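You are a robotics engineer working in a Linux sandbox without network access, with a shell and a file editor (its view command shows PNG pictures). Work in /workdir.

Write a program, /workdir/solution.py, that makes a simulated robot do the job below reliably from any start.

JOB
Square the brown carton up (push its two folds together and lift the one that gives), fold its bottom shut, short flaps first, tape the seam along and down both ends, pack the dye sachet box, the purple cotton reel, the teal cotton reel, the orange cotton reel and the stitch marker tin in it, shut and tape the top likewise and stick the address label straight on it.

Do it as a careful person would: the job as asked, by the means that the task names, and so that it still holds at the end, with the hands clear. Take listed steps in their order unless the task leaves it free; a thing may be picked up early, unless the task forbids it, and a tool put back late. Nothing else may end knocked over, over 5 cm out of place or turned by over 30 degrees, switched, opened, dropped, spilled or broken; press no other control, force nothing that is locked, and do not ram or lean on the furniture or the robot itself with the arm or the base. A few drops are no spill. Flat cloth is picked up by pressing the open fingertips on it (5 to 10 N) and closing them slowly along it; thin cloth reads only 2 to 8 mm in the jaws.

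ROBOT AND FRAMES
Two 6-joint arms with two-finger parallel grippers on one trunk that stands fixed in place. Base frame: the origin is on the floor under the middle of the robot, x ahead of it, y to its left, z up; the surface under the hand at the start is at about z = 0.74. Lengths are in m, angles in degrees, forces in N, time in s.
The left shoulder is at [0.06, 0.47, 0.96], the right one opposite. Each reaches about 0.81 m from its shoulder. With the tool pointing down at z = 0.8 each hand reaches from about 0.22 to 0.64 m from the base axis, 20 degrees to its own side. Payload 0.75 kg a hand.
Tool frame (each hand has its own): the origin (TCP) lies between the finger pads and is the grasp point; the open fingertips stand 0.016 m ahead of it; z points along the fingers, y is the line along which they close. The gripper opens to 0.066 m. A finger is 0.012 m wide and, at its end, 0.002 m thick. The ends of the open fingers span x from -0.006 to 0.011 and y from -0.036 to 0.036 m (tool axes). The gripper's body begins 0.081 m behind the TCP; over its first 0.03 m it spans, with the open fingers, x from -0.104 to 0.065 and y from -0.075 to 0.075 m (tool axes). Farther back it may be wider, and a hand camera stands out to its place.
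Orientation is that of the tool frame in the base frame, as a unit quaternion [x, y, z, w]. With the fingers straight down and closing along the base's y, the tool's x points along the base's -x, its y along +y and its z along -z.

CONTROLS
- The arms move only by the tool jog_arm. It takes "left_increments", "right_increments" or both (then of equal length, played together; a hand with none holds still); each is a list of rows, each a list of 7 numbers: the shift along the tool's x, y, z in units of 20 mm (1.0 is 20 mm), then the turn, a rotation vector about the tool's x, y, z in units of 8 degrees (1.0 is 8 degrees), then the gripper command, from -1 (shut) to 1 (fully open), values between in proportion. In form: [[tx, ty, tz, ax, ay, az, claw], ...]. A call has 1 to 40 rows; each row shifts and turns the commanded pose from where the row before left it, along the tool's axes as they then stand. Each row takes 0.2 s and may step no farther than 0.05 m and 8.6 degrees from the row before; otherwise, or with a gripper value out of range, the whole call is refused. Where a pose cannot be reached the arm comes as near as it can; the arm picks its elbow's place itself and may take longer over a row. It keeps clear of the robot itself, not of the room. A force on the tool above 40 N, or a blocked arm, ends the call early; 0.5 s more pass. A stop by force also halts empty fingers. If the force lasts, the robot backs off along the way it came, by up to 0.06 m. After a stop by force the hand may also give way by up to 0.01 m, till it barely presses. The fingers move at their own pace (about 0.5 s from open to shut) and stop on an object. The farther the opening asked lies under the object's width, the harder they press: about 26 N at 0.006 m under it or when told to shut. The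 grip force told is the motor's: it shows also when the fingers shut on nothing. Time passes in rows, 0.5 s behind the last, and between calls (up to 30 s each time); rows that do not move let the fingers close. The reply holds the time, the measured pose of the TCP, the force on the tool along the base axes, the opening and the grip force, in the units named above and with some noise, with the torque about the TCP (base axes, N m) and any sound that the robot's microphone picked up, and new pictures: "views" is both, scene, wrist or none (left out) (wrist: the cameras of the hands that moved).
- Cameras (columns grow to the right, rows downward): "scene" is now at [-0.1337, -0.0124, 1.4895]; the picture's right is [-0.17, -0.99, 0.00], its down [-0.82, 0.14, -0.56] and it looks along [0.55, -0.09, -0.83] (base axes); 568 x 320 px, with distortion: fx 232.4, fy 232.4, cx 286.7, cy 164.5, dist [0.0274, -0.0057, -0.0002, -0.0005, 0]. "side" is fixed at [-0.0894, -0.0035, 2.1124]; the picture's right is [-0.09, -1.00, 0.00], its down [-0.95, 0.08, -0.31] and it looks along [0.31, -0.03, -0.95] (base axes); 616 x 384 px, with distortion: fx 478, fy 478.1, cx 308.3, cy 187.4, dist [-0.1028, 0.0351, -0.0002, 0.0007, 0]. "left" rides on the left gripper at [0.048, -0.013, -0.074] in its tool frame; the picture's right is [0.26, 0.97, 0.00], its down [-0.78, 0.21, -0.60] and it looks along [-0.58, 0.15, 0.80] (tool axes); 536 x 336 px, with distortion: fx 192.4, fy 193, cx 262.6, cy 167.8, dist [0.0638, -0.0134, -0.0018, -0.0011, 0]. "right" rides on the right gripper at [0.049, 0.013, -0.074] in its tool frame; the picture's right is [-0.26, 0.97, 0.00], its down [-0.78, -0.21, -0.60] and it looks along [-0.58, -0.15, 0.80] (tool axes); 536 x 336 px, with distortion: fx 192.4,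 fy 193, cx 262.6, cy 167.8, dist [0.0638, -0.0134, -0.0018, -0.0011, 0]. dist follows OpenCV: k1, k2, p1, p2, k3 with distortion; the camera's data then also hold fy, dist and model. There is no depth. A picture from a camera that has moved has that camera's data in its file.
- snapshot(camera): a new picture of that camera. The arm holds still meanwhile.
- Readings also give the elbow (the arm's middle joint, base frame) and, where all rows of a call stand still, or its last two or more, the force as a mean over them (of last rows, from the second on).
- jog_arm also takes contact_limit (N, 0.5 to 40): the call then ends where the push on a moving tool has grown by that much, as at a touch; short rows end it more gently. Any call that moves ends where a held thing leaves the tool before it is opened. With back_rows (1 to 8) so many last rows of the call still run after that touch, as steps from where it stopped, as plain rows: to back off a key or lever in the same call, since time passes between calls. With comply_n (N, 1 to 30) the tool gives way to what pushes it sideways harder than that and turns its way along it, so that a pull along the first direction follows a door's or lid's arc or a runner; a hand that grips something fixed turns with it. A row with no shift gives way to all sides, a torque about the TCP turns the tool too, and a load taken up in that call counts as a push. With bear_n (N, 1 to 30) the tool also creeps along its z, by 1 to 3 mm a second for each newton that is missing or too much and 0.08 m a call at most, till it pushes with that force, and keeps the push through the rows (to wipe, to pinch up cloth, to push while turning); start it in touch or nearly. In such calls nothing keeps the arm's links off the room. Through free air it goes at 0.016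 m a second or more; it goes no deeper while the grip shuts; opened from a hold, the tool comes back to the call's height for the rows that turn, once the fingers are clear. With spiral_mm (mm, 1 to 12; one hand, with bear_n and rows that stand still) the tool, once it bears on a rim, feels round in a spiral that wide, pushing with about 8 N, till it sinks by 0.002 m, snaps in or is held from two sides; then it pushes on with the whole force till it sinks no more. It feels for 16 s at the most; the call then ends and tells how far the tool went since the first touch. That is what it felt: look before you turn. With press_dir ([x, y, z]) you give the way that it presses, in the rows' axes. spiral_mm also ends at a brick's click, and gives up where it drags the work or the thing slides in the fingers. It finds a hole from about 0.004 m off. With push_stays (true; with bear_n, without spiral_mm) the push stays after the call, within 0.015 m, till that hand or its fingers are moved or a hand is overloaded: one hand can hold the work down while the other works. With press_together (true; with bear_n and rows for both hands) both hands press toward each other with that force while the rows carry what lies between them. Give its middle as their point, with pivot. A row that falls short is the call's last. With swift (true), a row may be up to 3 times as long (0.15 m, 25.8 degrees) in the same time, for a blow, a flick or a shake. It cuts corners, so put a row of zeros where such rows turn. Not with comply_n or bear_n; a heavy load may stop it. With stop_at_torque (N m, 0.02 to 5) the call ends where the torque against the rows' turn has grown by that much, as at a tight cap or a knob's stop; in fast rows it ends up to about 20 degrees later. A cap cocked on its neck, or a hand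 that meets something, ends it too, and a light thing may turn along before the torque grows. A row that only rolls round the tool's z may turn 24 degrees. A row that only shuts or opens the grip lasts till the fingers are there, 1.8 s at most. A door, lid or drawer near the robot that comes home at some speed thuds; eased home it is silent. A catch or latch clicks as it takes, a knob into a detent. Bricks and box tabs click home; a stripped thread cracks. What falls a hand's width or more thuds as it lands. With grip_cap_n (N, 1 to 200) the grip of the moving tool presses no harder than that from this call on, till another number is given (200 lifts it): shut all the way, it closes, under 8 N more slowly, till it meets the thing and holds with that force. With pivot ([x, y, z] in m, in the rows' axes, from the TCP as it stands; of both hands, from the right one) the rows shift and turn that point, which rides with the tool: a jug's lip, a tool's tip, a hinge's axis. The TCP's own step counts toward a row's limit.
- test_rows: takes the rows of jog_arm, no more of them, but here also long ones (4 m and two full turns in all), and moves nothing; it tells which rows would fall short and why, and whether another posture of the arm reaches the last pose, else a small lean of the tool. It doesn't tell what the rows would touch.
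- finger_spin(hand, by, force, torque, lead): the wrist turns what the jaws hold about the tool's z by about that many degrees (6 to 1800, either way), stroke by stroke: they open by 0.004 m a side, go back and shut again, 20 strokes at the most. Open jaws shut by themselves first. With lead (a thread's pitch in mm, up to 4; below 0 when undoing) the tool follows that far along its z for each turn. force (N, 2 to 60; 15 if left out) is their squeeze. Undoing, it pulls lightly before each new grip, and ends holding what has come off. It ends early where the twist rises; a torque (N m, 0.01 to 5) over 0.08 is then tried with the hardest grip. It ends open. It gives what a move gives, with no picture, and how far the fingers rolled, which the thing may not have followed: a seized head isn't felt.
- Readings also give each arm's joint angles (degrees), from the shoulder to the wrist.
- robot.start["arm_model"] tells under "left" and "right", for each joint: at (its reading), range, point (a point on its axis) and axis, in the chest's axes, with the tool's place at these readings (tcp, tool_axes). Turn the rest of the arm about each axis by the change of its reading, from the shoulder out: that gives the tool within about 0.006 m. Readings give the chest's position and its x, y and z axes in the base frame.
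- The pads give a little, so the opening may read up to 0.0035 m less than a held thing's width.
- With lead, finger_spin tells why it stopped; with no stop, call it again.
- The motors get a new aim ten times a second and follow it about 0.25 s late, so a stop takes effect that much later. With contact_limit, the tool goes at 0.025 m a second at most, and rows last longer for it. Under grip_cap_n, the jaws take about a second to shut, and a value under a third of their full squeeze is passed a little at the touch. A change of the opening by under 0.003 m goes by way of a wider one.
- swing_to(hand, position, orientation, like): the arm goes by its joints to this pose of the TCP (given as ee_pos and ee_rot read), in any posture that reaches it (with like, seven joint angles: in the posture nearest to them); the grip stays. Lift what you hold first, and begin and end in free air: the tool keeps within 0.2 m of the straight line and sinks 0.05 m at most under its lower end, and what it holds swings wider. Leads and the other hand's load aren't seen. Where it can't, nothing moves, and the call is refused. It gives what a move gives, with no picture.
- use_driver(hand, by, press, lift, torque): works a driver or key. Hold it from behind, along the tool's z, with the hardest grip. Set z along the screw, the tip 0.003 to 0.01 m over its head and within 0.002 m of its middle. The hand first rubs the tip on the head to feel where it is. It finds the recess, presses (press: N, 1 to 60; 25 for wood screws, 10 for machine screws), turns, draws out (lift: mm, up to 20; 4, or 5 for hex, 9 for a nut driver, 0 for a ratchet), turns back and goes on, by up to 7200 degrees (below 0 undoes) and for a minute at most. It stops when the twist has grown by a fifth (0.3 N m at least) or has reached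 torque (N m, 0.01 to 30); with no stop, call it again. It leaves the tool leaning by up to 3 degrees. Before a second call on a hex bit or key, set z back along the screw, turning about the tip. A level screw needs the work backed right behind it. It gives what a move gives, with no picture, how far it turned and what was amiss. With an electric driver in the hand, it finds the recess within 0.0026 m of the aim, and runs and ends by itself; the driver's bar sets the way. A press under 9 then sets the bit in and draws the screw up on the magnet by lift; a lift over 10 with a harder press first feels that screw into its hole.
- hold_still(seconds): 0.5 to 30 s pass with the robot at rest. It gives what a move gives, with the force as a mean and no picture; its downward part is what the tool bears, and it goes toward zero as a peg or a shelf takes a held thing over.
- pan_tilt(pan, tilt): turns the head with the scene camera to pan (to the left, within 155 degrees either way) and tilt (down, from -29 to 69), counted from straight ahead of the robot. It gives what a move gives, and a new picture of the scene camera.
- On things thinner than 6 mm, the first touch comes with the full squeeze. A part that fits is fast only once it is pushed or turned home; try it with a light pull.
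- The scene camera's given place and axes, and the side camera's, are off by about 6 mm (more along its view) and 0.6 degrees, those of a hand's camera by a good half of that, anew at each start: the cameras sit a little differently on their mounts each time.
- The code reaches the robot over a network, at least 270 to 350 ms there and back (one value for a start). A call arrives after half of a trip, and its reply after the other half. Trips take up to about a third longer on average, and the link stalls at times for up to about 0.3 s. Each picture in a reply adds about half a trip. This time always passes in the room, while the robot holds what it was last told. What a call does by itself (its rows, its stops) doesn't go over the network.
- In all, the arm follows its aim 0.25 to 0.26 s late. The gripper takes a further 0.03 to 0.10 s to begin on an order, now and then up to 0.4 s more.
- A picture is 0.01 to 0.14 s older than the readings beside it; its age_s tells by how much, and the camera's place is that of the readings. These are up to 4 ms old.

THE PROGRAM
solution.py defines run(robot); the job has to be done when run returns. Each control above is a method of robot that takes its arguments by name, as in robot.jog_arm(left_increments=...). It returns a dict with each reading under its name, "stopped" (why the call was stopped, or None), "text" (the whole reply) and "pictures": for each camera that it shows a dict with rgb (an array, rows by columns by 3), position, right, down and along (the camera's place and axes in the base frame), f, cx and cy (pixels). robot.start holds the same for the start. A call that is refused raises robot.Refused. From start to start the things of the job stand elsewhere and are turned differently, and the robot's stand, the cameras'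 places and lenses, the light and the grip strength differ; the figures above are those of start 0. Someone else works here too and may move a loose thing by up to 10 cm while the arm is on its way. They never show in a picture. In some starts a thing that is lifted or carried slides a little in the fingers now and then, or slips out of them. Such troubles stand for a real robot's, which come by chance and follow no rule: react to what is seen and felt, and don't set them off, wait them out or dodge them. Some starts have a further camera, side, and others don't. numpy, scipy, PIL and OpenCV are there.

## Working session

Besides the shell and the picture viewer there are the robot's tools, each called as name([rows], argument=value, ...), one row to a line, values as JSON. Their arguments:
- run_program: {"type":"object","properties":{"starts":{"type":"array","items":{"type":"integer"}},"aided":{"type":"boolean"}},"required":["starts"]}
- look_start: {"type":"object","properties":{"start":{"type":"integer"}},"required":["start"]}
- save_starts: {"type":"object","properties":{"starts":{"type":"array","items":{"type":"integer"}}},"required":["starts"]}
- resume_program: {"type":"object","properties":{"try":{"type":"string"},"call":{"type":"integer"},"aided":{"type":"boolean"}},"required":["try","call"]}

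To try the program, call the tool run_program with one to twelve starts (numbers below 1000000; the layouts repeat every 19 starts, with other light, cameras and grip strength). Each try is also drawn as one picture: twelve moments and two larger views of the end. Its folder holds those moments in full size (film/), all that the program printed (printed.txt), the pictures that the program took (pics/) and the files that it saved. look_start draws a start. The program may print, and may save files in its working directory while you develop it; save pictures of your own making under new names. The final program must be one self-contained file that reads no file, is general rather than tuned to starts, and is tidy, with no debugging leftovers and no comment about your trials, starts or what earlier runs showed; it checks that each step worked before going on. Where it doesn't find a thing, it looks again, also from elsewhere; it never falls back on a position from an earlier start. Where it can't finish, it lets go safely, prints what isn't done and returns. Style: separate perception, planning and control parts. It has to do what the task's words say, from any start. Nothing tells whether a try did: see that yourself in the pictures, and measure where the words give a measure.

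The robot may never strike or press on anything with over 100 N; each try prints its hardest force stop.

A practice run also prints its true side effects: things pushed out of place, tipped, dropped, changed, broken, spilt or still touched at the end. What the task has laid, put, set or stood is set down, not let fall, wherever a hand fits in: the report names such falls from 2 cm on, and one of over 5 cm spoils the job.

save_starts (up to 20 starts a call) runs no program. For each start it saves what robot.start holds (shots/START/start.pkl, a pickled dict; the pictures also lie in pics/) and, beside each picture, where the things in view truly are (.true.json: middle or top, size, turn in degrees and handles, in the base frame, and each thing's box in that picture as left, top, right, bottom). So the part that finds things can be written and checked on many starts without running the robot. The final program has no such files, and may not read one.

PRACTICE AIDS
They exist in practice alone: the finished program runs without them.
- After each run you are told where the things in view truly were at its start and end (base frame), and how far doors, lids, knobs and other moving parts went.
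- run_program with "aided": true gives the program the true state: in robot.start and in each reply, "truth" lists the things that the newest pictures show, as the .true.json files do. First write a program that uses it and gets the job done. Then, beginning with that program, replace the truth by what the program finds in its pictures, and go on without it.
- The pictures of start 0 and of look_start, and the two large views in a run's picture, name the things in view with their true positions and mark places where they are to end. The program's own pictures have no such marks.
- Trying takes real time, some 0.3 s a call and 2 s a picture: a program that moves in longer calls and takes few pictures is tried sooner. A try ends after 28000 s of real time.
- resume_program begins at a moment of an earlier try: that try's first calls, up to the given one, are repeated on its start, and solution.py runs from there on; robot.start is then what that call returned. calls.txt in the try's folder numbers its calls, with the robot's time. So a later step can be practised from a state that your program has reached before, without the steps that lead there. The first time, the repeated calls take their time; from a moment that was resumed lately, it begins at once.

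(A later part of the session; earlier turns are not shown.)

```bash
cd /workdir; sed -n 471,890p dev/src/3_planning.py
```

```text
    return best


# ---- Taping --------------------------------------------------------------------------
# The right hand draws the gun from the carton's +x end to its -x end.

GUN_WEIGHT, GUN_CENTRE = 4.5, np.array([0.03, 0.0, 0.0])


def handle_grip(slant):
    """The TCP's pose in the gun's frame, the fingers slanted towards the roller."""
    return aimed((-0.055, GUN_HANDLE[1], -0.008), sin(slant) * X - cos(slant) * Z, X)


# Lifted, the gun sinks in the fingers until its handle lies against the hand.
HANGING_GRIP = handle_grip(49)


def gun_grasp(place, obstacles):
    """The TCP's pose on the lying gun that is nearest to the hanging grip."""
    for slant, askew in sorted(grid((44, 35, 25, 15, 5), (0, -5, 5, -10, 10, -14, 14)), key=lambda pair: 2 * abs(pair[1]) - pair[0]):
        grip = handle_grip(slant)
        pose = place @ shift(z=GUN_SIZE[2] / 2) @ placed(*origin(grip), askew) @ shift(*-origin(grip)) @ grip
        if path_margin("right", between(shift(z=0.17) @ pose, pose, 8)) > 3 and clearance(arm_points("right", joints_for("right", pose), hand_points()), obstacles) > 0.012:
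            return pose
    raise Unreachable("the right hand cannot grasp the tape gun")


def gun_swing(place, hand, slant, share=1.0):
    """The poses that hold the end of the gun's handle while the gun rises about its roller, till it hangs.

    The fingers keep their slant; hand is their turn about the upright. With a share under 1 the roller is dragged.
    """
    level = placed(*origin(place)[:2], TABLE, heading(place))
    fingers = turn(Y, -slant) @ turn(Z, hand) @ DOWN
    height = 0.03 + 0.011 * place[2, 2]
    ends = [apply(turn(Y, angle), (-0.285, 0, height)) for angle in range(0, 91, 10)] + [(height, 0, 0.32)]
    return [level @ shift(share * (x + 0.285) - 0.132, GUN_HANDLE[1] * place[2, 2], z) @ fingers for x, _, z in ends]


def turning_gun(upturned, home, obstacles):
    """The way that raises the upturned gun by the end of its handle, a place near its home, and the way that lays it there."""
    def ease(way):
        room = clearance(np.vstack([arm_points("right", joints_for("right", pose), hand_points()) for pose in way[:3]]), obstacles)
        return min(path_margin("right", way) / 6, room / 0.015, 1)

    def easiest(places, hand, share):
        ways = [(place, gun_swing(place, hand, slant, share)) for place in places for slant in (0, 15, -15, 30)]
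        return max(((ease(way), place, way) for place, way in ways), key=lambda entry: entry[0])

    homes = [shift(-back) @ home for back in (0.0, 0.03, 0.06, 0.09) if origin(home)[0] - back > 0.34]
    pairs = [(easiest([upturned], hand, 0.5), easiest(homes or [home], hand + 180, 1.0)) for hand in (0, 180)]
    (first, _, rise), (second, place, fall) = max(pairs, key=lambda pair: min(pair[0][0], pair[1][0]))
    say("      turning ease", round(first, 2), round(second, 2))  #DEV
    if min(first, second) < 0:
        raise Unreachable("the right hand cannot turn the tape gun over")
    return rise, place, fall[::-1]


def hanging_load(pose):
    """The gun, hanging by the end of its handle from a hand at a pose."""
    outline = origin(pose) + grid((-0.06, 0.06), (-0.06, 0.06), (-0.29, -0.2, -0.1))
    return Load(GUN_WEIGHT, np.zeros(3), apply(inverse(pose), outline))


def on_fingertips(pose):
    """The pose raised or lowered till the open fingertips touch the table."""
    return shift(z=TABLE - apply(pose, hand_points())[:, 2].min()) @ pose


def gun_view(place, grasp):
    """Where the hand's camera has the gun in view before it is taken."""
    return shift(*0.04 * place[:3, 0] + 0.15 * Z) @ grasp


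def way_off(name, place, grasp):
    """The poses that take the open hand from a thing to where its camera has it in view."""
    if name == "tape gun":
        return [shift(z=0.07) @ grasp, gun_view(place, grasp)]
    return [grasp @ shift(z=-0.04), hover(grasp)]


def gun_load(grip):
    def drum(centre, radius, half, count):
        return np.array([centre + (radius * cos(angle), radius * sin(angle), side)
                         for angle in np.arange(count) * 360 / count for side in (-half, half)])

    outline = np.vstack([grid((-0.15, -0.1), (-0.028, -0.006), (-0.016, 0.016)), drum(GUN_HUB, ROLL_RADIUS, 0.025, 12),
                         drum(GUN_ROLLER, ROLLER_RADIUS, 0.028, 6), [(0.09, -0.052, -0.029)]])
    return Load(GUN_WEIGHT, apply(inverse(grip), GUN_CENTRE), apply(inverse(grip), outline))


def roller_goal(rim, grip, along, height, lean, push=(0.0, 0.0), aside=0.0, slew=0.0):
    """The roller's axle across the seam; the handle leans forward from upright; push is along and up.

    Slewed, the gun is pushed against the hand's body and cannot swing aside between the fingers.
    """
    gun = shift(along, aside, height) @ turn(Z, slew) @ aimed((0, 0, 0), -Y, sin(lean) * X - cos(lean) * Z) @ shift(*-GUN_ROLLER)
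    return Goal(gun @ grip, np.array([push[0], 0, push[1]]), apply(inverse(grip), GUN_ROLLER)).within(rim)


def roller_goals(rim, grip, stages):
    return [roller_goal(rim, grip, *stage) for stage in stages]


TAPE_BESIDE = (0.12, 0.03, 0, (0, 0), -0.16)
TAPE_READY = [(0.145, -0.01, 0, (0, 0), -0.11), (0.145, -0.035, -2)]
TAPE_FAR_WALL = [(0.135, -0.045, -4), (0.128, -0.045, -4, (-9, 0)), (0.128, 0.0, -4, (-9, 0))]
TAPE_FAR_HALF = [(0.127, 0.012, -2, (-5, 0)), (0.122, 0.024, 0, (-1, 0)), (0.086, 0.024, 4), (0.084, 0.015, 6, (-1, -10)),
                 (0.05, 0.015, 12, (-1, -10)), (0.0, 0.015, 15, (-1, -10))]
TAPE_NEAR_HALF = [(-0.115, 0.015, 20, (-1, -10)), (-0.14, 0.012, 26, (0, -3))]
TAPE_NEAR_WALL = [(-0.145, 0.003, 47), (-0.142, -0.012, 56, (0, 0), 0.003, 8), (-0.128, -0.012, 58, (8, -1), 0.003, 8),
                  (-0.128, -0.044, 58, (8, 0), 0.003, 8)]
TAPE_CUT = [(-0.126, -0.048, 38, (12, 0), 0.003, 4)]
TAPE_LEAVE = [(-0.135, -0.05, 40), (-0.15, -0.04, 40), (-0.15, 0.05, 35)]


def seam_hold(rim, along=-0.075):
    """Holds both long flaps down near the end where the tape finishes."""
    return [press_goal(rim, np.array([along, 0, height]), X, 45, force)
            for height, force in ((0.1, 0), (0.06, 0), (0.0, 16))]


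def side_hold(rim):
    """Holds the carton beside the gun's way."""
    return [press_goal(rim, np.array([-0.01, aside, height]), -Y, 50, force)
            for aside, height, force in ((0.09, 0.05, 0), (0.06, 0.015, 0), (0.06, 0.0, 20))]


# ---- The label -----------------------------------------------------------------------
# Its frame has x from the end that stands out of the feeder to the other end.

LABEL_ON_RIM = shift(y=0.03)
PINCHED = 0.014 - LABEL_LENGTH / 2
LABEL_DROOP = 15


def label_goals(frame, askew, stages):
    """The left hand's fingers above one another; a stage gives their tips' place along and above the label, their pitch and the opening.

    They pitch about the label's cross axis, so that they do not twist it when they hold it askew.
    """
    grip = turn(Z, askew) @ fingertips((0, 0, 0), X, -Y)
    return [Goal(shift(along, 0, height) @ turn(Y, pitch + (pitch - 15) * abs(askew) / 90) @ grip, opening=opening).within(frame)
            for along, height, pitch, opening in stages]


LABEL_APPROACH = [(PINCHED - 0.04, 0.06, 19, 0.02), (PINCHED - 0.03, 0, 19, 0.02)]
LABEL_PINCH = [(PINCHED, 0, 19, 0.02)] + [(PINCHED, 0, 19, 0.0)] * 4
LABEL_PEEL = [(PINCHED - 0.005, 0.02, 19, 0.0), (PINCHED - 0.01, 0.05, 19, 0.0), (PINCHED - 0.03, 0.11, 15, 0.0)]
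LABEL_ARRIVE = [(-0.034, 0.1, 15, 0.0), (-0.034, 0.06, 15, 0.0)]
LABEL_LAY = [(-0.034, 0.044, 15, 0.0), (-0.039, 0.03, 17, 0.0), (-0.0425, 0.016, 21, 0.0), (PINCHED, 0.007, 26, 0.0)]
LABEL_LEAVE = [(PINCHED, 0.01, 26, 0.008)] * 3 + [(-0.072, 0.012, 31, 0.008), (-0.085, 0.03, 34, 0.008), (-0.09, 0.07, 30, 0.008)]
LABEL_LOAD = Load(0.0, np.zeros(3), grid((-0.038, 0.038), (0, 0.03), (0.06, 0.11)))


def held_label(frame, stage):
    """Where the label hangs while the hand is at a stage."""
    along, height, pitch, _ = stage
    return frame @ shift(along, 0, height) @ turn(Y, pitch + LABEL_DROOP) @ shift(-PINCHED)


def smoothing_goals(side, frame, stages):
    """A hand's fingertips side by side on the label; a stage gives their place towards the hand's end, their height and their force."""
    end, lean = -OUTWARD[side], {"left": 45, "right": 36}[side]
    return [replace(press_goal(frame, np.array([end * along, 0, height]), -end * X, lean, force), opening=0.045)
            for along, height, force in stages]


SMOOTH_READY = [(0.11, 0.07, 0)]
SMOOTH_DOWN = [(0.018, 0.06, 0), (0.018, 0.012, 0)]
SMOOTH_TOUCH, SMOOTH_HOLD = [(0.018, 0, 0)], [(0.018, 0, 18)]
SMOOTH_RUB = [(0.018, 0, 6), (0.059, 0, 6), (0.059, 0.012, 0), (0.018, 0.012, 0)]


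# ---- Choosing the places of the work -------------------------------------------------

@dataclass(frozen=True)
class Sweep:
    """What some work needs round its place: the hands' poses, and points that hands, gun and carton pass through."""
    paths: list
    points: np.ndarray

    @classmethod
    def of(cls, cartons, *works, held=()):
        """Each work is a path of goals for one hand or both; held lists the points of what the right one holds in the last."""
        paths, points = [], [place_points(carton.panels(), *edge_points(carton.panels(), 0.02)[:2]) for carton in cartons]
        for work in works:
            for side, goals in work.items():
                paths.append((side, [goal.pose for goal in goals]))
                for row in straight_rows({side: goals[0]}, {side: goals}, (0.03, 12))[side]:
                    points.append(apply(row.pose, hand_points(row.opening or 0.0)))
                    if work is works[-1] and len(held):
                        points.append(apply(row.pose, held))
        points = np.vstack(points)
        return cls(paths, points[np.unique(np.round(points / 0.012), axis=0, return_index=True)[1]])

    def margin(self, place):
        return min(path_margin(side, [place @ pose for pose in poses]) for side, poses in self.paths)

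    def room(self, place, obstacles):
        return clearance(apply(place, self.points), obstacles)


@cache
def squaring_sweep():
    bed = np.eye(4)
    tube = lying_carton(bed, 87)
    return Sweep.of([lying_carton(bed, skew) for skew in (FLAT_SKEW, 45, 87)],
                    fold_goals(bed, sum(unfolding(FLAT_SKEW), []) + FOLD_LEAVE),
                    wall_goals(standing_up(tube, tube)[0]))


def on_table(upper, lower):
    """The standing carton, in the frame of its place."""
    carton = replace(standing_carton(np.eye(4), lower), upper=upper)
    return replace(carton, pose=shift(z=-TABLE) @ carton.pose)


@cache
def packing_sweep():
    tube, upright, spread = on_table((0,) * 4, (0,) * 4), on_table((0,) * 4, SHUT), on_table((-80, 0, -80, 0), SHUT)
    slots = [{"left": [Goal(pose) for pose in packing_way(upright, name)]} for name in ITEMS]
    return Sweep.of([tube, upright, spread], wall_goals(standing_up(tube, tube)[-1]), wall_goals(turning_upright(upright, upright)[-1]),
                    spreading_goals(upright.rim, sum(long_flap_spread(), [])), *slots,
                    *(short_flap_goals(sum(short_flap_fold(carton.rim), [])) for carton in (tube, upright)))


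@cache
def taping_sweep(bottom_up):
    carton = on_table(SHUT, (0,) * 4 if bottom_up else SHUT)
    rim = carton.rim
    works = [short_flap_goals(short_flap_carry(rim, rim)[1]), long_flap_goals(rim, sum(long_flap_fold(0 if bottom_up else SPREAD), [])),
             {"left": seam_hold(rim)}, {"left": side_hold(rim)}]
    if bottom_up:
        works.append(wall_goals(turning_upright(carton, carton)[0]))
    stages = [TAPE_BESIDE] + TAPE_READY + TAPE_FAR_WALL + TAPE_FAR_HALF + TAPE_NEAR_HALF + TAPE_NEAR_WALL + TAPE_CUT + TAPE_LEAVE
    return Sweep.of([carton], *works, {"right": roller_goals(rim, HANGING_GRIP, stages)}, held=gun_load(HANGING_GRIP).points)


@cache
def peeling_sweep(askew):
    return Sweep.of([], {"left": label_goals(shift(z=LABEL_HEIGHT - TABLE), askew, LABEL_APPROACH + LABEL_PINCH + LABEL_PEEL)})


@cache
def labelling_sweep(askew):
    carton = on_table(SHUT, SHUT)
    label = carton.rim @ LABEL_ON_RIM
    return Sweep.of([carton], {"left": label_goals(label, askew, LABEL_ARRIVE + LABEL_LAY + LABEL_LEAVE)},
                    {"left": smoothing_goals("left", label, SMOOTH_DOWN + SMOOTH_RUB)},
                    {"right": smoothing_goals("right", label, SMOOTH_READY + SMOOTH_DOWN + SMOOTH_RUB)})


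def flat_outline(bed):
    return apply(bed, grid(np.linspace(0.001 - HALF_LENGTH, 2 * HALF_WIDTH + HALF_LENGTH, 20), np.linspace(-1, 1, 14) * (WALL / 2 + FLAP), (CARD,)))


def footprint(place):
    return apply(place, grid(np.linspace(-1, 1, 12) * HALF_LENGTH, np.linspace(-1, 1, 9) * HALF_WIDTH, (0.02,)))


def overhang(place, table):
    return max(0.0, table.corners()[:, 0].min() - footprint(place)[:, 0].min())


def best_place(sweep, candidates, fixed, cost):
    """The place at the least cost among those that leave the joints and the sweep the most room."""
    def merit(place):
        ease = min(sweep.margin(place) / 6, 1)
        return -np.inf if ease < 0 else min(ease, sweep.room(place, fixed) / 0.018) - cost(place)
    best = max(candidates, key=merit)
    if sweep.margin(best) < 0:
        raise Unreachable("there is no place on the table where both arms can work")
    return best


def places_on(xs, ys, yaws):
    return [placed(x, y, TABLE, yaw) for x, y, yaw in grid(xs, ys, yaws)]


@dataclass(frozen=True)
class Stations:
    """Where the carton is squared, where it is stood and packed, and where its bottom and its top are taped."""
    bed: np.ndarray
    pack: np.ndarray
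    bottom: np.ndarray
    top: np.ndarray

    def busy(self, bed=None):
        """The points near the table that the work passes through; bed is where the carton lies, if it still does."""
        points = [apply(self.pack, packing_sweep().points), apply(self.bottom, taping_sweep(True).points)]
        points += [footprint(place) for place in between(self.pack, self.bottom, 6)]
        if bed is not None:
            points += [apply(self.bed, squaring_sweep().points), flat_outline(blend(bed, self.bed, 0.5)), flat_outline(self.bed)]
        points = np.vstack(points)
        return points[points[:, 2] < TABLE + REEL[2] + 0.015]


def choose_bed(bed, places):
    """Where the flat carton is best squared: where it lies, if that will do."""
    fixed = bulks(places, *ITEMS) + [BASE_PLATE]
    beds = [bed] + places_on(np.arange(0.325, 0.45, 0.01), np.arange(-0.21, 0.06, 0.01), (-90,))
    return best_place(squaring_sweep(), beds, fixed, lambda place: 0.45 * (place is not bed) + 0.5 * apart(place, bed)[0])


def choose_stations(bed, places, table):
    fixed = bulks(places, *ITEMS) + [BASE_PLATE]
    pack = best_place(packing_sweep(), places_on(np.arange(0.28, 0.345, 0.01), np.arange(-0.03, 0.025, 0.01), (-97, -90, -84)), fixed,
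                      lambda place: 4 * overhang(place, table) + 2 * origin(place)[1])
    candidates = places_on(np.arange(0.31, 0.365, 0.005), np.arange(-0.115, -0.05, 0.01), (-42, -39, -36, -33))
    bottom, top = (best_place(taping_sweep(bottom_up), candidates, fixed, lambda place: overhang(place, table) + origin(place)[1])
                   for bottom_up in (True, False))
    return Stations(choose_bed(bed, places), pack, bottom, top)


def choose_labelling(place, places, table):
    """How far askew the fingers take the label, and where the carton stands meanwhile: at its present place, if that will do."""
    fixed, feeder = bulks(places) + [BASE_PLATE], places["address label"]

    def merit(option):
        askew, spot = option
        peeling, labelling = peeling_sweep(askew), labelling_sweep(askew)
        ease = min(peeling.margin(feeder) / 6, peeling.room(feeder, [block(spot, (2 * HALF_LENGTH, 2 * HALF_WIDTH, WALL + 2 * CARD))]) / 0.02, 1)
        if ease > 0:
            ease = min(ease, labelling.margin(spot) / 6, labelling.room(spot, fixed) / 0.012)
        return ease - abs(askew) / 80 - 0.3 * (spot is not place) - 0.5 * apart(spot, place)[0] - 4 * overhang(spot, table)

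    spots = [place] + places_on(np.arange(0.3, 0.39, 0.02), np.arange(-0.27, -0.06, 0.02), (heading(place),))
    return max(itertools.product(range(10, -41, -10), spots), key=merit)


# ---- Moving things out of the way ----------------------------------------------------

TILTS = (0, -12, 12, -24, 24, -35, 35, -45, -6, 6, -18, 18, -30, 30, -40, 21, -21)
AMPLE = 2


@dataclass(frozen=True)
class Transfer:
    """A thing to be moved to a spot, by which hand at what tilt, and how easily it is taken."""
    name: str
    spot: np.ndarray
    side: str
    tilt: float
    ease: float


@dataclass(frozen=True)
class Clearing:
    """Plans where the things wait: out of the busy points, and where they can be taken for packing.

    The standard is the share of the usual margins that is asked for.
    """
    busy: np.ndarray
    table: Box
    carton: Box
    open_carton: Box
    standard: float = 1.0

    def fine(self, name, places, ease=1.3):
        """Whether a thing can stay where it is."""
        packed = list(ITEMS)[:list(ITEMS).index(name) + 1]
        around = bulks(places, *packed) + [BASE_PLATE, self.open_carton]
        return (clearance(self.busy, bulk(name, places[name])) > 0.008
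                and item_grasp("left", name, places[name], SLOTS[name][4], around)[1] >= ease * self.standard)

    def spots(self, name, places, for_good):
        """Free places for a thing, those with room all round first; for good, they are clear of the work."""
        near, left = self.table.corners()[:, 0].min(), self.table.corners()[:, 1].max()
        others, spots = bulks(places, name) + [self.carton], []
        best, step = np.array([0.35, 0.2 if for_good else 0.0, TABLE]), 0.005 + 0.01 * self.standard
        for spot in places_on(np.arange(near + step, 0.6, step), np.arange(left - 0.03, best[1] - 0.2, -step),
                              (0, 45, 90, 135) if name in TURNS else (0,)):
            outline = apply(spot, grid((-1, 0, 1), (-1, 0, 1), (0.1, 0.5)) * ITEMS[name] * (0.5, 0.5, 1))
            gaps = np.array([clearance(self.busy, bulk(name, spot)) - 0.008 - 0.01 * self.standard if for_good else 1,
                             clearance(outline, others) - 0.008, left - outline[:, 1].max(), outline[:, 0].min() - near + 0.015])
            if gaps.min() > 0:
                spots.append((np.minimum(gaps, 0.022).sum() - 0.03 * length(origin(spot) - best), spot))
        return [spot for _, spot in sorted(spots, key=lambda entry: -entry[0])][:int(80 / self.standard**2)]

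    def transfer(self, side, name, places):
        """The left hand puts a thing where it is fine; the right one puts it where the left one can take it with ease."""
        around = bulks(places, name) + [BASE_PLATE, self.carton]
        eases = {}
        for tilt in TILTS:
            eases[tilt] = min(item_grasp(side, name, places[name], tilt, around)[1], AMPLE)
            if list(eases.values()).count(AMPLE) == 3 / self.standard:
                break
        tilts = [tilt for tilt in sorted(eases, key=lambda tilt: -eases[tilt]) if eases[tilt] > 0][:int(3 / self.standard)]
        good = [other for other in ITEMS if other in places and other != name and self.fine(other, places)]

        def serves(spot):
            after = {**places, name: spot}
            if side == "right":
                return item_grasp("left", name, spot, 0, around)[1] >= AMPLE * self.standard
            return all(self.fine(other, after) for other in [name] + good if length(origin(after[other]) - origin(spot)) < 0.16)

        for spot in filter(serves, self.spots(name, places, side == "left") if tilts else []):
            for tilt in tilts:
                if item_grasp(side, name, spot, tilt, around)[1] >= 1.2 * self.standard:
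                    return Transfer(name, spot, side, tilt, eases[tilt])
        return None

    def next_transfer(self, places):
        """The thing to move next, with smaller margins where the table is crowded; None if none need or can be moved."""
        misplaced = [name for name in ITEMS if name in places and not self.fine(name, places, 0.8)]
        options = {}
        for name in misplaced:
            options["left", name] = self.transfer("left", name, places)
            if options["left", name] and options["left", name].ease >= AMPLE:
                return options["left", name]
        if max((option.ease for option in options.values() if option), default=0) < 1.3:
            for name in misplaced:
                around = bulks(places, name) + [BASE_PLATE, self.carton]
                if all(item_grasp("left", name, places[name], tilt, around)[1] < 1.3 for tilt in TILTS):
                    options["right", name] = self.transfer("right", name, places)
        if misplaced and not any(options.values()) and self.standard > 0.25:
            return replace(self, standard=self.standard / 2).next_transfer(places)
        return max(filter(None, options.values()), key=lambda option: option.ease, default=None)
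```

```bash
cd /workdir; cat tools/q.sh; for s in 219 222; do echo == $s; grep -v "lane\|confirm in\|TEXT heard\|>> roller\|before \|None 0\|TRUE\|snap" runs/108_start$s/log.txt | cut -c1-170 | head -90 | tail -72; done
```

```text
# q.sh run from-step [to-step] : compact log (no call lines unless V=1)
f=$(ls -d /workdir/runs/$1*|head -1)/log.txt
awk -v a="$2" -v b="${3:-99}" '/^== /{on=($2>=a && $2<=b)} on||/^EXC/' $f | { [ -n "$V" ] && cat || grep -v "^[0-9]"; } | cut -c1-${W:-200}
== 219
52 t116 take:2256 jog_ | l [0.416 0.143 0.769] e[ 1 -2  1] r0.2 o0.0384
53 t119 take:2262 jog_ | l [0.416 0.144 0.831] e[1 0 3] r0.5 o0.0384
55 t125 set_down:2268 jog_ | l [0.386 0.203 0.78 ] e[ 1 -1  0] r0.2 o0.0384
56 t126 set_down:2270 jog_ | l [0.387 0.203 0.771] e[ 2 -1  4] r0.6 o0.0384
57 t128 set_down:2273 jog_ | l [0.386 0.204 0.768] e[1 0 0] r0.3 o0.0564
58 t130 put_back:2280 jog_ | l [0.386 0.226 0.876] e[1 0 1] r0.4 o0.0564
    dye sachet box ([0.387, 0.201], -90) 0.78
   pick purple cotton reel -12 3.8 left
62 t137 pick:2290 jog_ | l [0.377 0.011 0.888] e[ 0 -1  0] r0.4
    purple cotton reel ([0.402, 0.006], 0) 0.92
64 t139 pick:2298 jog_ | l [0.389 0.01  0.823] e[-1  1 -1] r0.4
    purple cotton reel ([0.401, 0.007], 0) 0.84
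66 t141 pick:2301 jog_ | l [0.39  0.01  0.823] e[ 0  1 -1] r0.4
67 t144 pick:2302 jog_ | l [0.399 0.007 0.781] e[0 0 1] r0.1
68 t146 take:2256 jog_ | l [0.4   0.006 0.781] e[ 1 -1  1] r0.2 o0.0475
69 t148 take:2262 jog_ | l [0.401 0.007 0.844] e[2 0 4] r0.8 o0.0475
71 t153 set_down:2268 jog_ | l [0.548 0.203 0.792] e[1 0 1] r0.3 o0.0475
72 t155 set_down:2270 jog_ | l [0.548 0.203 0.78 ] e[1 1 1] r0.4 o0.0475
73 t157 set_down:2273 jog_ | l [0.548 0.204 0.779] e[ 1  1 -1] r0.3
74 t159 put_back:2280 jog_ | l [0.531 0.22  0.888] e[-1  1  1] r0.1
    purple cotton reel ([0.55, 0.201], 0) 0.89
   pick teal cotton reel 0 4 left
78 t165 pick:2290 jog_ | l [0.302 0.126 0.892] e[0 1 2] r0.5
    teal cotton reel ([0.304, 0.128], 0) 0.84
80 t167 pick:2298 jog_ | l [0.305 0.128 0.827] e[1 0 2] r0.4
    teal cotton reel ([0.303, 0.129], 0) 0.80
82 t169 pick:2301 jog_ | l [0.304 0.13  0.824] e[ 0  2 -1] r0.5
83 t172 pick:2302 jog_ | l [0.305 0.128 0.78 ] e[1 1 0] r0.2
84 t173 take:2256 jog_ | l [0.305 0.128 0.78 ] e[1 1 0] r0.3 o0.0475
85 t176 take:2262 jog_ | l [0.305 0.127 0.842] e[1 0 2] r0.4 o0.0475
87 t181 set_down:2268 jog_ | l [0.596 0.279 0.792] e[1 4 0] r0.3 o0.0475
88 t182 set_down:2270 jog_ | l [0.596 0.278 0.78 ] e[1 3 0] r0.3 o0.0475
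89 t184 set_down:2273 jog_ | l [0.594 0.279 0.777] e[-1  4 -3] r0.3
90 t187 put_back:2280 jog_ | l [0.596 0.278 0.894] e[1 3 4] r0.6
    teal cotton reel ([0.596, 0.278], 0) 0.80
   pick stitch marker tin 0 4 left
94 t193 pick:2290 jog_ | l [0.327 0.013 0.879] e[-1  0  3] r0.4
    stitch marker tin ([0.329, 0.013], 0) 0.91
96 t195 pick:2298 jog_ | l [0.328 0.013 0.811] e[-1  0  0] r0.6
    stitch marker tin ([0.33, 0.013], 0) 0.81
98 t197 pick:2301 jog_ | l [0.328 0.013 0.81 ] e[-1  0 -1] r0.5
99 t199 pick:2302 jog_ | l [0.328 0.012 0.767] e[-1 -1  1] r0.5
100 t201 take:2256 jog_ | l [0.328 0.012 0.767] e[-1 -1  1] r0.5 o0.0471
101 t204 take:2262 jog_ | l [0.329 0.013 0.829] e[0 0 3] r0.7 o0.0471
103 t210 set_down:2268 jog_ | l [0.522 0.279 0.778] e[2 4 0] r0.2 o0.0471
104 t211 set_down:2270 jog_ | l [0.522 0.279 0.766] e[2 4 0] r0.2 o0.0471
105 t213 set_down:2273 jog_ | l [0.522 0.279 0.765] e[ 2  4 -1] r0.2
106 t215 put_back:2280 jog_ | l [0.522 0.278 0.878] e[2 3 2] r0.3
    stitch marker tin ([0.522, 0.279], 0) 0.87
108 t217 look_at:2243 jog_ | l [0.522 0.278 0.879] e[2 3 3] r0.3 | r [ 0.3   -0.578  1.062] e[0 2 2] r0.5
   carton [ 0.3899 -0.2717  0.7458] -90.3 2.1 [0. 0. 0. 0.]
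115 t236 approach:2102 jog_ | r [ 0.394 -0.279  0.837] e[ 0 -1 -2] r0.3 o0.0000
116 t238 approach:2103 jog_ | r [ 0.395 -0.277  0.784] e[1 1 1] r0.2 o0.0000
118 t240 drag:2379 jog_ | r [ 0.395 -0.278  0.769] e[0 1 1] r0.3 o0.0000
119 t241 drag:2379 jog_ | r [ 0.395 -0.278  0.769] e[0 1 1] r0.4 o0.0000
120 t242 drag:2379 jog_ | r [ 0.395 -0.277  0.772] e[0 1 4] r0.4 o0.0000
      touch r 2.6
121 t246 drag:2380 jog_ | r [ 0.36  -0.26   0.782] e[0 2 1] r0.3 o0.0000
122 t248 drag:2381 jog_ | r [ 0.359 -0.26   0.838] e[-1  2  0] r0.4 o0.0000
123 t250 look_at:2243 jog_ | l [0.299 0.581 1.06 ] e[-1  1  0] r0.1 | r [ 0.361 -0.26   0.839] e[1 2 1] r0.4
   carton [ 0.3537 -0.2544  0.7457] -89.9 2.1 [0. 0. 0. 0.]
129 t264 approach:2102 jog_ | l [ 0.356 -0.049  0.817] e[2 1 0] r0.4 | r [ 0.353 -0.464  0.817] e[-1  1  0] r0.5
130 t266 approach:2103 jog_ | l [ 0.355 -0.049  0.767] e[1 1 1] r0.1 | r [ 0.355 -0.465  0.767] e[ 1 -1  1] r0.4
132 t268 square:2401 jog_ | l [ 0.354 -0.049  0.757] e[1 1 0] r0.1 | r [ 0.353 -0.464  0.756] e[-1  0 -1] r0.5
133 t269 square:2401 jog_ | l [ 0.354 -0.049  0.757] e[1 1 0] r0.2 | r [ 0.353 -0.464  0.757] e[-1  0  0] r0.4
134 t270 square:2401 jog_ | l [ 0.354 -0.048  0.758] e[0 1 1] r0.2 | r [ 0.353 -0.464  0.76 ] e[-1  0  3] r0.3
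135 t271 square:2401 jog_ | l [ 0.354 -0.049  0.76 ] e[1 1 3] r0.1
      touch l -0.4 r 1.5
136 t274 square:2402 jog_ | l [ 0.354 -0.048  0.757] e[0 1 0] r0.4 F[-1 12  9] T0.50 | r [ 0.356 -0.431  0.761] e[2 3 2] r0.6 F[  4 -10  -5] T0.18
137 t283 square:2403 jog_ | l [ 0.357 -0.054  0.816] e[  4  60 -87] r26.5 F[ 6 -2 -7] T0.37 | r [ 0.356 -0.342  0.896] e[  2 -55  -4] r6.1 F[-1 -5  0] T0.12
138 t288 square:2403 jog_ | l [ 0.358 -0.108  0.899] e[ 4  5 -4] r0.7 F[-4 13 -6] T0.66 | r [ 0.358 -0.294  0.906] e[ 4 -7  6] r1.5 F[ -8 -14  15] T1.00
139 t294 square:2404 jog_ | l [ 0.355 -0.019  0.818] e[2 0 3] r0.5 | r [ 0.354 -0.338  0.961] e[0 0 0] r0.1
== 222
52 t115 take:2256 jog_ | l [0.311 0.121 0.767] e[ 2 -1 -1] r0.3 o0.0382
53 t117 take:2262 jog_ | l [0.31  0.121 0.829] e[ 1 -1  1] r0.4 o0.0382
55 t123 set_down:2268 jog_ | l [0.396 0.206 0.78 ] e[1 1 0] r0.4 o0.0382
56 t124 set_down:2270 jog_ | l [0.395 0.207 0.768] e[0 2 0] r0.6 o0.0382
57 t126 set_down:2273 jog_ | l [0.396 0.206 0.768] e[1 1 0] r0.2 o0.0562
58 t129 put_back:2280 jog_ | l [0.398 0.204 0.879] e[ 3 -1  1] r0.4 o0.0562
    dye sachet box ([0.395, 0.211], -90) 0.90
   pick purple cotton reel -12 2.3 left
62 t134 pick:2290 jog_ | l [ 0.324 -0.055  0.888] e[-1 -3  1] r0.4
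    purple cotton reel ([0.339, -0.077], 0) 0.95
64 t136 pick:2298 jog_ | l [ 0.331 -0.068  0.825] e[-2 -2  1] r0.3
65 t138 pick:2299 jog_ | l [ 0.335 -0.064  0.821] e[ 2  2 -2] r0.5
66 t139 pick:2299 jog_ | l [ 0.332 -0.067  0.828] e[ 0 -1  5] r0.5
67 t140 pick:2299 jog_ | l [ 0.333 -0.067  0.822] e[ 1 -1 -2] r0.2
    purple cotton reel ([0.338, -0.077], 0) 0.88
69 t142 pick:2301 jog_ | l [ 0.333 -0.067  0.822] e[ 1 -1 -2] r0.2
70 t144 pick:2302 jog_ | l [ 0.338 -0.073  0.778] e[ 1  1 -2] r0.3
71 t146 take:2256 jog_ | l [ 0.339 -0.075  0.778] e[ 2  0 -2] r0.4 o0.0472
72 t148 take:2262 jog_ | l [ 0.34  -0.075  0.84 ] e[ 2 -1  0] r0.3 o0.0472
74 t153 set_down:2268 jog_ | l [0.469 0.206 0.792] e[2 1 0] r0.4 o0.0472
75 t155 set_down:2270 jog_ | l [0.468 0.207 0.78 ] e[1 1 0] r0.2 o0.0472
76 t156 set_down:2273 jog_ | l [0.467 0.207 0.778] e[ 0  1 -2] r0.3
77 t159 put_back:2280 jog_ | l [0.446 0.212 0.89 ] e[2 0 3] r0.4
    purple cotton reel ([0.471, 0.206], 0) 0.95
   pick orange cotton reel 0 4 left
81 t164 pick:2290 jog_ | l [0.414 0.098 0.89 ] e[ 1 -3  0] r0.3
    orange cotton reel ([0.412, 0.101], 0) 0.92
83 t166 pick:2298 jog_ | l [0.412 0.099 0.826] e[ 0 -2  1] r0.3
    orange cotton reel ([0.412, 0.1], 0) 0.90
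85 t167 pick:2301 jog_ | l [0.412 0.1   0.825] e[ 0 -1  0] r0.3
86 t170 pick:2302 jog_ | l [0.412 0.1   0.783] e[ 0 -1  3] r0.3
87 t172 take:2256 jog_ | l [0.412 0.1   0.782] e[ 0 -1  2] r0.3 o0.0472
88 t174 take:2262 jog_ | l [0.413 0.1   0.843] e[ 1 -1  3] r0.3 o0.0472
90 t178 set_down:2268 jog_ | l [0.487 0.115 0.794] e[2 0 2] r0.2 o0.0472
91 t180 set_down:2270 jog_ | l [0.486 0.115 0.782] e[1 0 2] r0.2 o0.0472
92 t182 set_down:2273 jog_ | l [0.486 0.116 0.781] e[1 1 1] r0.2
93 t184 put_back:2280 jog_ | l [0.486 0.114 0.894] e[ 1 -1  4] r0.5
    orange cotton reel ([0.486, 0.116], 0) 0.92
   pick stitch marker tin 0 4 left
97 t191 pick:2290 jog_ | l [ 0.262 -0.017  0.88 ] e[ 1 -2  4] r0.5
    stitch marker tin ([0.262, -0.016], 0) 0.90
99 t193 pick:2298 jog_ | l [ 0.262 -0.017  0.813] e[ 0 -1  2] r0.1
    stitch marker tin ([0.262, -0.016], 0) 0.80
101 t195 pick:2301 jog_ | l [ 0.262 -0.017  0.813] e[ 0 -1  2] r0.1
102 t197 pick:2302 jog_ | l [ 0.262 -0.016  0.768] e[0 0 2] r0.3
103 t199 take:2256 jog_ | l [ 0.261 -0.016  0.766] e[-1  0  0] r0.2 o0.0468
104 t201 take:2262 jog_ | l [ 0.262 -0.018  0.832] e[ 0 -2  6] r0.3 o0.0468
106 t208 set_down:2268 jog_ | l [0.562 0.206 0.78 ] e[2 1 2] r0.4 o0.0468
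107 t209 set_down:2270 jog_ | l [0.562 0.206 0.768] e[2 1 2] r0.5 o0.0468
108 t211 set_down:2273 jog_ | l [0.561 0.207 0.767] e[1 2 1] r0.6
109 t213 put_back:2280 jog_ | l [0.562 0.206 0.881] e[2 1 5] r0.7
    stitch marker tin ([0.562, 0.205], 0) 0.90
111 t215 look_at:2243 jog_ | l [0.562 0.206 0.884] e[2 1 8] r0.8 | r [ 0.299 -0.579  1.061] e[-1  1  1] r0.5
   carton [ 0.3436 -0.3327  0.7462] -90.3 2.5 [0. 0. 0. 0.]
118 t234 approach:2102 jog_ | r [ 0.349 -0.349  0.839] e[ 0  1 -1] r0.2 o0.0000
119 t236 approach:2103 jog_ | r [ 0.349 -0.348  0.784] e[0 2 0] r0.4 o0.0000
121 t238 drag:2379 jog_ | r [ 0.349 -0.348  0.769] e[0 2 0] r0.1 o0.0000
122 t239 drag:2379 jog_ | r [ 0.348 -0.348  0.769] e[0 1 1] r0.2 o0.0000
123 t240 drag:2379 jog_ | r [ 0.348 -0.348  0.771] e[0 1 3] r0.2 o0.0000
      touch r 2.1
124 t245 drag:2380 jog_ | r [ 0.328 -0.301  0.78 ] e[-2  1  0] r0.5 o0.0000
125 t246 drag:2381 jog_ | r [ 0.329 -0.299  0.841] e[-1  3  1] r0.6 o0.0000
126 t248 look_at:2243 jog_ | l [0.297 0.579 1.063] e[-3 -1  3] r0.1 | r [ 0.33  -0.299  0.841] e[0 2 2] r0.6
   carton [ 0.3234 -0.2859  0.7459] -88.9 2.2 [0. 0. 0. 0.]
132 t264 approach:2102 jog_ | l [ 0.322 -0.082  0.819] e[3 0 2] r0.4 | r [ 0.33  -0.496  0.816] e[ 2  0 -1] r0.4
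133 t265 approach:2103 jog_ | l [ 0.32  -0.083  0.769] e[ 0 -2  3] r0.3 | r [ 0.327 -0.495  0.766] e[0 0 0] r0.4
134 t266 approach:2104 jog_ | l [ 0.318 -0.084  0.769] e[-1 -3  3] r0.4
135 t268 approach:2104 jog_ | l [ 0.321 -0.08   0.764] e[ 1  2 -2] r0.3
136 t269 approach:2104 jog_ | l [ 0.32  -0.082  0.765] e[ 1 -1 -1] r0.2
138 t270 square:2401 jog_ | l [ 0.321 -0.083  0.758] e[ 1 -2  1] r0.5 | r [ 0.327 -0.496  0.756] e[ 0  0 -1] r0.3
139 t272 square:2401 jog_ | l [ 0.321 -0.084  0.76 ] e[ 2 -2  3] r0.8 | r [ 0.327 -0.496  0.757] e[0 0 0] r0.3
140 t272 square:2401 jog_ | r [ 0.328 -0.496  0.76 ] e[0 0 3] r0.3
```

```bash
cd /workdir; cat tools/lib.py | head -70; for s in 219 222; do echo == $s; grep -n "^== \|Trying\|   @\|stations\|pick \|  carton \|Stopped" runs/108_start$s/log.txt | cut -c1-200 | tail -42; done
```

```text
# shared by the offline tools: the program's parts, and access to recorded runs
import sys,glob,os,pickle,json,time
for _f in sorted(glob.glob('/workdir/dev/src/[1-5]_*.py')): exec(compile(open(_f).read(),_f,'exec'))
say=print
np.set_printoptions(precision=4,suppress=True,linewidth=200)
def truth_of(s):
    T={}
    for f in glob.glob(f'/workdir/shots/{s}/pics/*.true.json'):
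        for t in json.load(open(f))['things']: T[t['name']]=t
    return T
def readpose(r,h):
    p=shift(*r[h+'_ee_pos']); p[:3,:3]=Rotation.from_quat(r[h+'_ee_rot']).as_matrix(); return p
def show(ims,cols=3,scale=1,name='a'):
    h=max(i.shape[0] for i in ims); w=max(i.shape[1] for i in ims)
    ims=[np.pad(i if i.ndim==3 else np.dstack([i]*3),((0,h-i.shape[0]),(0,w-i.shape[1]),(0,0))) for i in ims]
    cols=min(cols,len(ims))
    while len(ims)%cols: ims.append(ims[0]*0)
    m=np.vstack([np.hstack(ims[i:i+cols]) for i in range(0,len(ims),cols)]).astype(np.uint8)
    cv2.imwrite(f'/workdir/view/{name}.png',cv2.resize(m,None,fx=scale,fy=scale,interpolation=cv2.INTER_AREA if scale<1 else cv2.INTER_CUBIC)[...,::-1])
def draw(shot,boxes,k=1,im=None,col=(0,255,0)):
    if im is None: im=cv2.resize(shot.rgb,None,fx=k,fy=k,interpolation=cv2.INTER_CUBIC)
    i,l,a=edge_points(boxes,0.004); P=place_points(boxes,i,l); P=P[shot.shows(P)]
    for u in (shot.project(P)+0.5)*k: im[int(u[1]),int(u[0])]=col
    return im
def _unpack(o):
    if isinstance(o, dict) and "__c" in o:
        x = object.__new__(globals()[o["__c"]]); x.__dict__.update(_unpack(o["d"])); return x
    if isinstance(o, dict): return {k: _unpack(v) for k, v in o.items()}
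    if isinstance(o, (list, tuple, set)): return type(o)(_unpack(v) for v in o)
    return o
class Run:
    def __init__(s,name='-'):
        s.dir=sorted(glob.glob('/workdir/runs/*'))[-1] if name=='-' else name if '/' in name else sorted(glob.glob(f'/workdir/runs/{name}*'))[0]
        d=pickle.load(open(s.dir+'/log.pkl','rb')); s.log={e['n']:e for e in d['log']}; s.marks=d['marks']; s.job=_unpack(d['job']); s.name=s.dir.split('/')[-1]
        last=next((e['r'] for e in s.log.values() if 'left_ee_pos' in e['r']),{})
        for e in s.log.values(): last=e['r']=dict({k:v for k,v in last.items() if k!='truth'},**e['r'])
    def at(s,k): return _unpack(s.marks[k]['job'])
    def shot(s,n,c=None,cal=True):
        e=s.log[n]; c=c or next(iter(e['pics'])); p=dict(e['pics'][c]); p['rgb']=cv2.imdecode(np.frombuffer(p['rgb'],np.uint8),1)
        x=Shot(c,p,joints_for(c,readpose(e['r'],c)) if c in SIDES else None); x.n=n
        return s.job.calibration.correct(x) if cal and c!='side' else x
    def shots(s,a=0,b=9999,cams=None,cal=True): return [s.shot(n,c,cal) for n,e in s.log.items() if a<=n<=b for c in e['pics'] if (c in cams if cams else c!='side')]
    def truth(s,a=0,b=9999): return {t['name']:t for n,e in s.log.items() if a<=n<=b for t in e['r'].get('truth',[])}
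def true_gun(T,G0):
    g=T.get("red tape gun")
    if not g: return None
    d=np.array(g["handles"][0])-g["centre"]
    def res(x):
        G=spin(x)@G0
        return np.r_[(G[:3,:3]@[-0.0934,-0.017,0]-d)*1000,np.degrees(np.arccos(np.clip(G[2,2],-1,1)))-g["tilt"],wrap(heading(G)-g["yaw"])*np.hypot(G[0,0],G[1,0])*0.5]
    G=spin(least_squares(res,np.zeros(3)+0.1).x)@G0; G[:3,3]=g["centre"]; return G
def hand_at(R,n,h): return tool_pose(h,joints_for(h,readpose(R.log[n]['r'],h))+R.job.calibration.offsets[h])
def recalibrate(R):
    """Calibration from the run's survey pictures with the present code."""
    n=R.marks[1]['n'] if 1 in R.marks else 43; S=R.shots(0,min(n,43),cal=False); C=Calibration(); C.balance(S[:1])
    flat=search_carton([C.correct(S[0])],lying_carton(placed(0.35,-0.1,TABLE,-90)),0.25,range(-40,41,4))
    S=R.shots(0,min(n,43),cal=False); C.balance(S); carton,m=C.solve(S,flat); R.job.calibration=C; return carton,S,m
def grown(box, margin): return replace(box, half=box.half + margin)
== 219
127:   carton [ 0.3532 -0.0946  0.8665] -37.1 88.5 [ 1. 98. -1. 98.]
128:== 3 fold the bottom's long flaps (call 171)
137:   carton [ 0.3611 -0.0896  0.8665] -36.1 85.8 [48. 98. 47. 98.]
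138:== 4 tape the bottom (call 183)
181:PRINT Trying again: stopped in row 21 (right hand): the held thing left the tool.
182:   @ tape:2541 lay_tape:2569 put_back:2278
186:   carton [ 0.3611 -0.0903  0.8665] -36.9 86.2 [90. 90. 90. 90.]
189:PRINT Trying again: the right hand cannot grasp the tape gun.
190:   @ return_gun:2529 take_gun:2482 gun_grasp:1415
193:   carton [ 0.3612 -0.0903  0.8665] -36.9 86.0 [90. 90. 90. 90.]
194:PRINT Trying again: the right hand cannot grasp the tape gun.
195:   @ return_gun:2529 take_gun:2482 gun_grasp:1415
198:   carton [ 0.3611 -0.0904  0.8665] -36.9 86.3 [90. 90. 90. 90.]
200:PRINT Trying again: the right hand cannot grasp the tape gun.
201:   @ return_gun:2529 take_gun:2482 gun_grasp:1415
204:   carton [ 0.3609 -0.0905  0.8665] -36.9 86.1 [90. 90. 90. 90.]
214:== 5 turn the carton upright (call 260)
226:   carton [ 0.3031 -0.0078  0.792 ] -89.3 92.6 [2. 0. 2. 1.]
230:== 6 open the top wide (call 274)
238:   carton [ 0.306  -0.0065  0.792 ] -89.2 93.1 [-39.   1. -36.   0.]
244:== 7 pack the dye sachet box (call 285)
245:   pick dye sachet box -16 -1.3 left
246:PRINT Trying again: the left hand cannot get at the dye sachet box.
247:   @ pack:2359 pick:2288
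252:   carton [ 0.3052 -0.0066  0.792 ] -89.4 93.6 [-39.   2. -35.   1.]
256:   pick dye sachet box -16 -1.3 left
257:PRINT Trying again: the left hand cannot get at the dye sachet box.
258:   @ pack:2359 pick:2288
263:   carton [ 0.3054 -0.0064  0.792 ] -89.3 93.5 [-39.   2. -34.   1.]
266:   pick dye sachet box -16 -1.3 left
267:PRINT Trying again: the left hand cannot get at the dye sachet box.
268:   @ pack:2359 pick:2288
273:   carton [ 0.3053 -0.0067  0.792 ] -89.4 93.5 [-39.   2. -35.   1.]
276:   pick dye sachet box -16 -1.3 left
277:PRINT Trying again: the left hand cannot get at the dye sachet box.
278:   @ pack:2359 pick:2288
283:   carton [ 0.3054 -0.0066  0.792 ] -89.4 93.6 [-39.   2. -34.   0.]
286:   pick dye sachet box -16 -1.3 left
287:PRINT Trying again: the left hand cannot get at the dye sachet box.
288:   @ pack:2359 pick:2288
293:   carton [ 0.3053 -0.0065  0.792 ] -89.4 93.5 [-39.   2. -35.   1.]
296:   pick dye sachet box -16 -1.3 left
== 222
11:   stations (array([ 0.3438, -0.2579]), -90) (array([ 0.325, -0.21 ]), -90) (array([0.31, 0.  ]), -90) (array([ 0.33 , -0.105]), -39) (array([ 0.335, -0.095]), -42)
12:== 1 square the carton and stand it on its top (call 43)
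13:   pick dye sachet box 0 4 left
27:   pick purple cotton reel -12 2.3 left
44:   pick orange cotton reel 0 4 left
58:   pick stitch marker tin 0 4 left
74:   carton [ 0.3436 -0.3327  0.7462] -90.3 2.5 [0. 0. 0. 0.]
88:   carton [ 0.3234 -0.2859  0.7459] -88.9 2.2 [0. 0. 0. 0.]
107:   carton [ 0.3248 -0.2102  0.8165] -90.1 78.4 [0. 0. 0. 0.]
121:   carton [0.312  0.0012 0.8665] -90.2 90.6 [0. 2. 1. 0.]
123:== 2 fold the bottom's short flaps (call 164)
134:   carton [ 0.33   -0.1051  0.8665] -40.2 89.1 [-1. 98.  1. 98.]
135:== 3 fold the bottom's long flaps (call 178)
146:   carton [ 0.3383 -0.0997  0.8665] -39.4 86.7 [44. 98. 48. 98.]
147:== 4 tape the bottom (call 192)
192:   carton [ 0.338  -0.0996  0.8665] -39.6 86.4 [90. 90. 90. 90.]
201:== 5 turn the carton upright (call 245)
216:   carton [0.3104 0.0023 0.792 ] -89.5 91.9 [1. 1. 1. 1.]
217:== 6 open the top wide (call 262)
227:   carton [0.3111 0.0023 0.792 ] -89.9 92.6 [-36.   2. -35.   0.]
232:== 7 pack the dye sachet box (call 275)
233:   pick dye sachet box -16 -0.2 left
234:PRINT Trying again: the left hand cannot get at the dye sachet box.
235:   @ pack:2359 pick:2288
240:   carton [0.3114 0.0026 0.792 ] -89.8 92.5 [-37.   1. -36.   0.]
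243:   pick dye sachet box -16 -0.3 left
244:PRINT Trying again: the left hand cannot get at the dye sachet box.
245:   @ pack:2359 pick:2288
250:   carton [0.311  0.0024 0.792 ] -89.8 92.5 [-36.   2. -36.   0.]
253:   pick dye sachet box -16 -0.3 left
254:PRINT Trying again: the left hand cannot get at the dye sachet box.
255:   @ pack:2359 pick:2288
260:   carton [0.311  0.0025 0.792 ] -89.7 92.6 [-36.   2. -36.   0.]
263:   pick dye sachet box -16 -0.3 left
264:PRINT Trying again: the left hand cannot get at the dye sachet box.
265:   @ pack:2359 pick:2288
270:   carton [0.3114 0.0026 0.792 ] -89.8 92.7 [-37.   2. -36.   0.]
273:   pick dye sachet box -16 -0.3 left
274:PRINT Trying again: the left hand cannot get at the dye sachet box.
275:   @ pack:2359 pick:2288
280:   carton [0.3112 0.0026 0.792 ] -89.8 92.6 [-37.   1. -36.   0.]
283:   pick dye sachet box -16 -0.3 left
```

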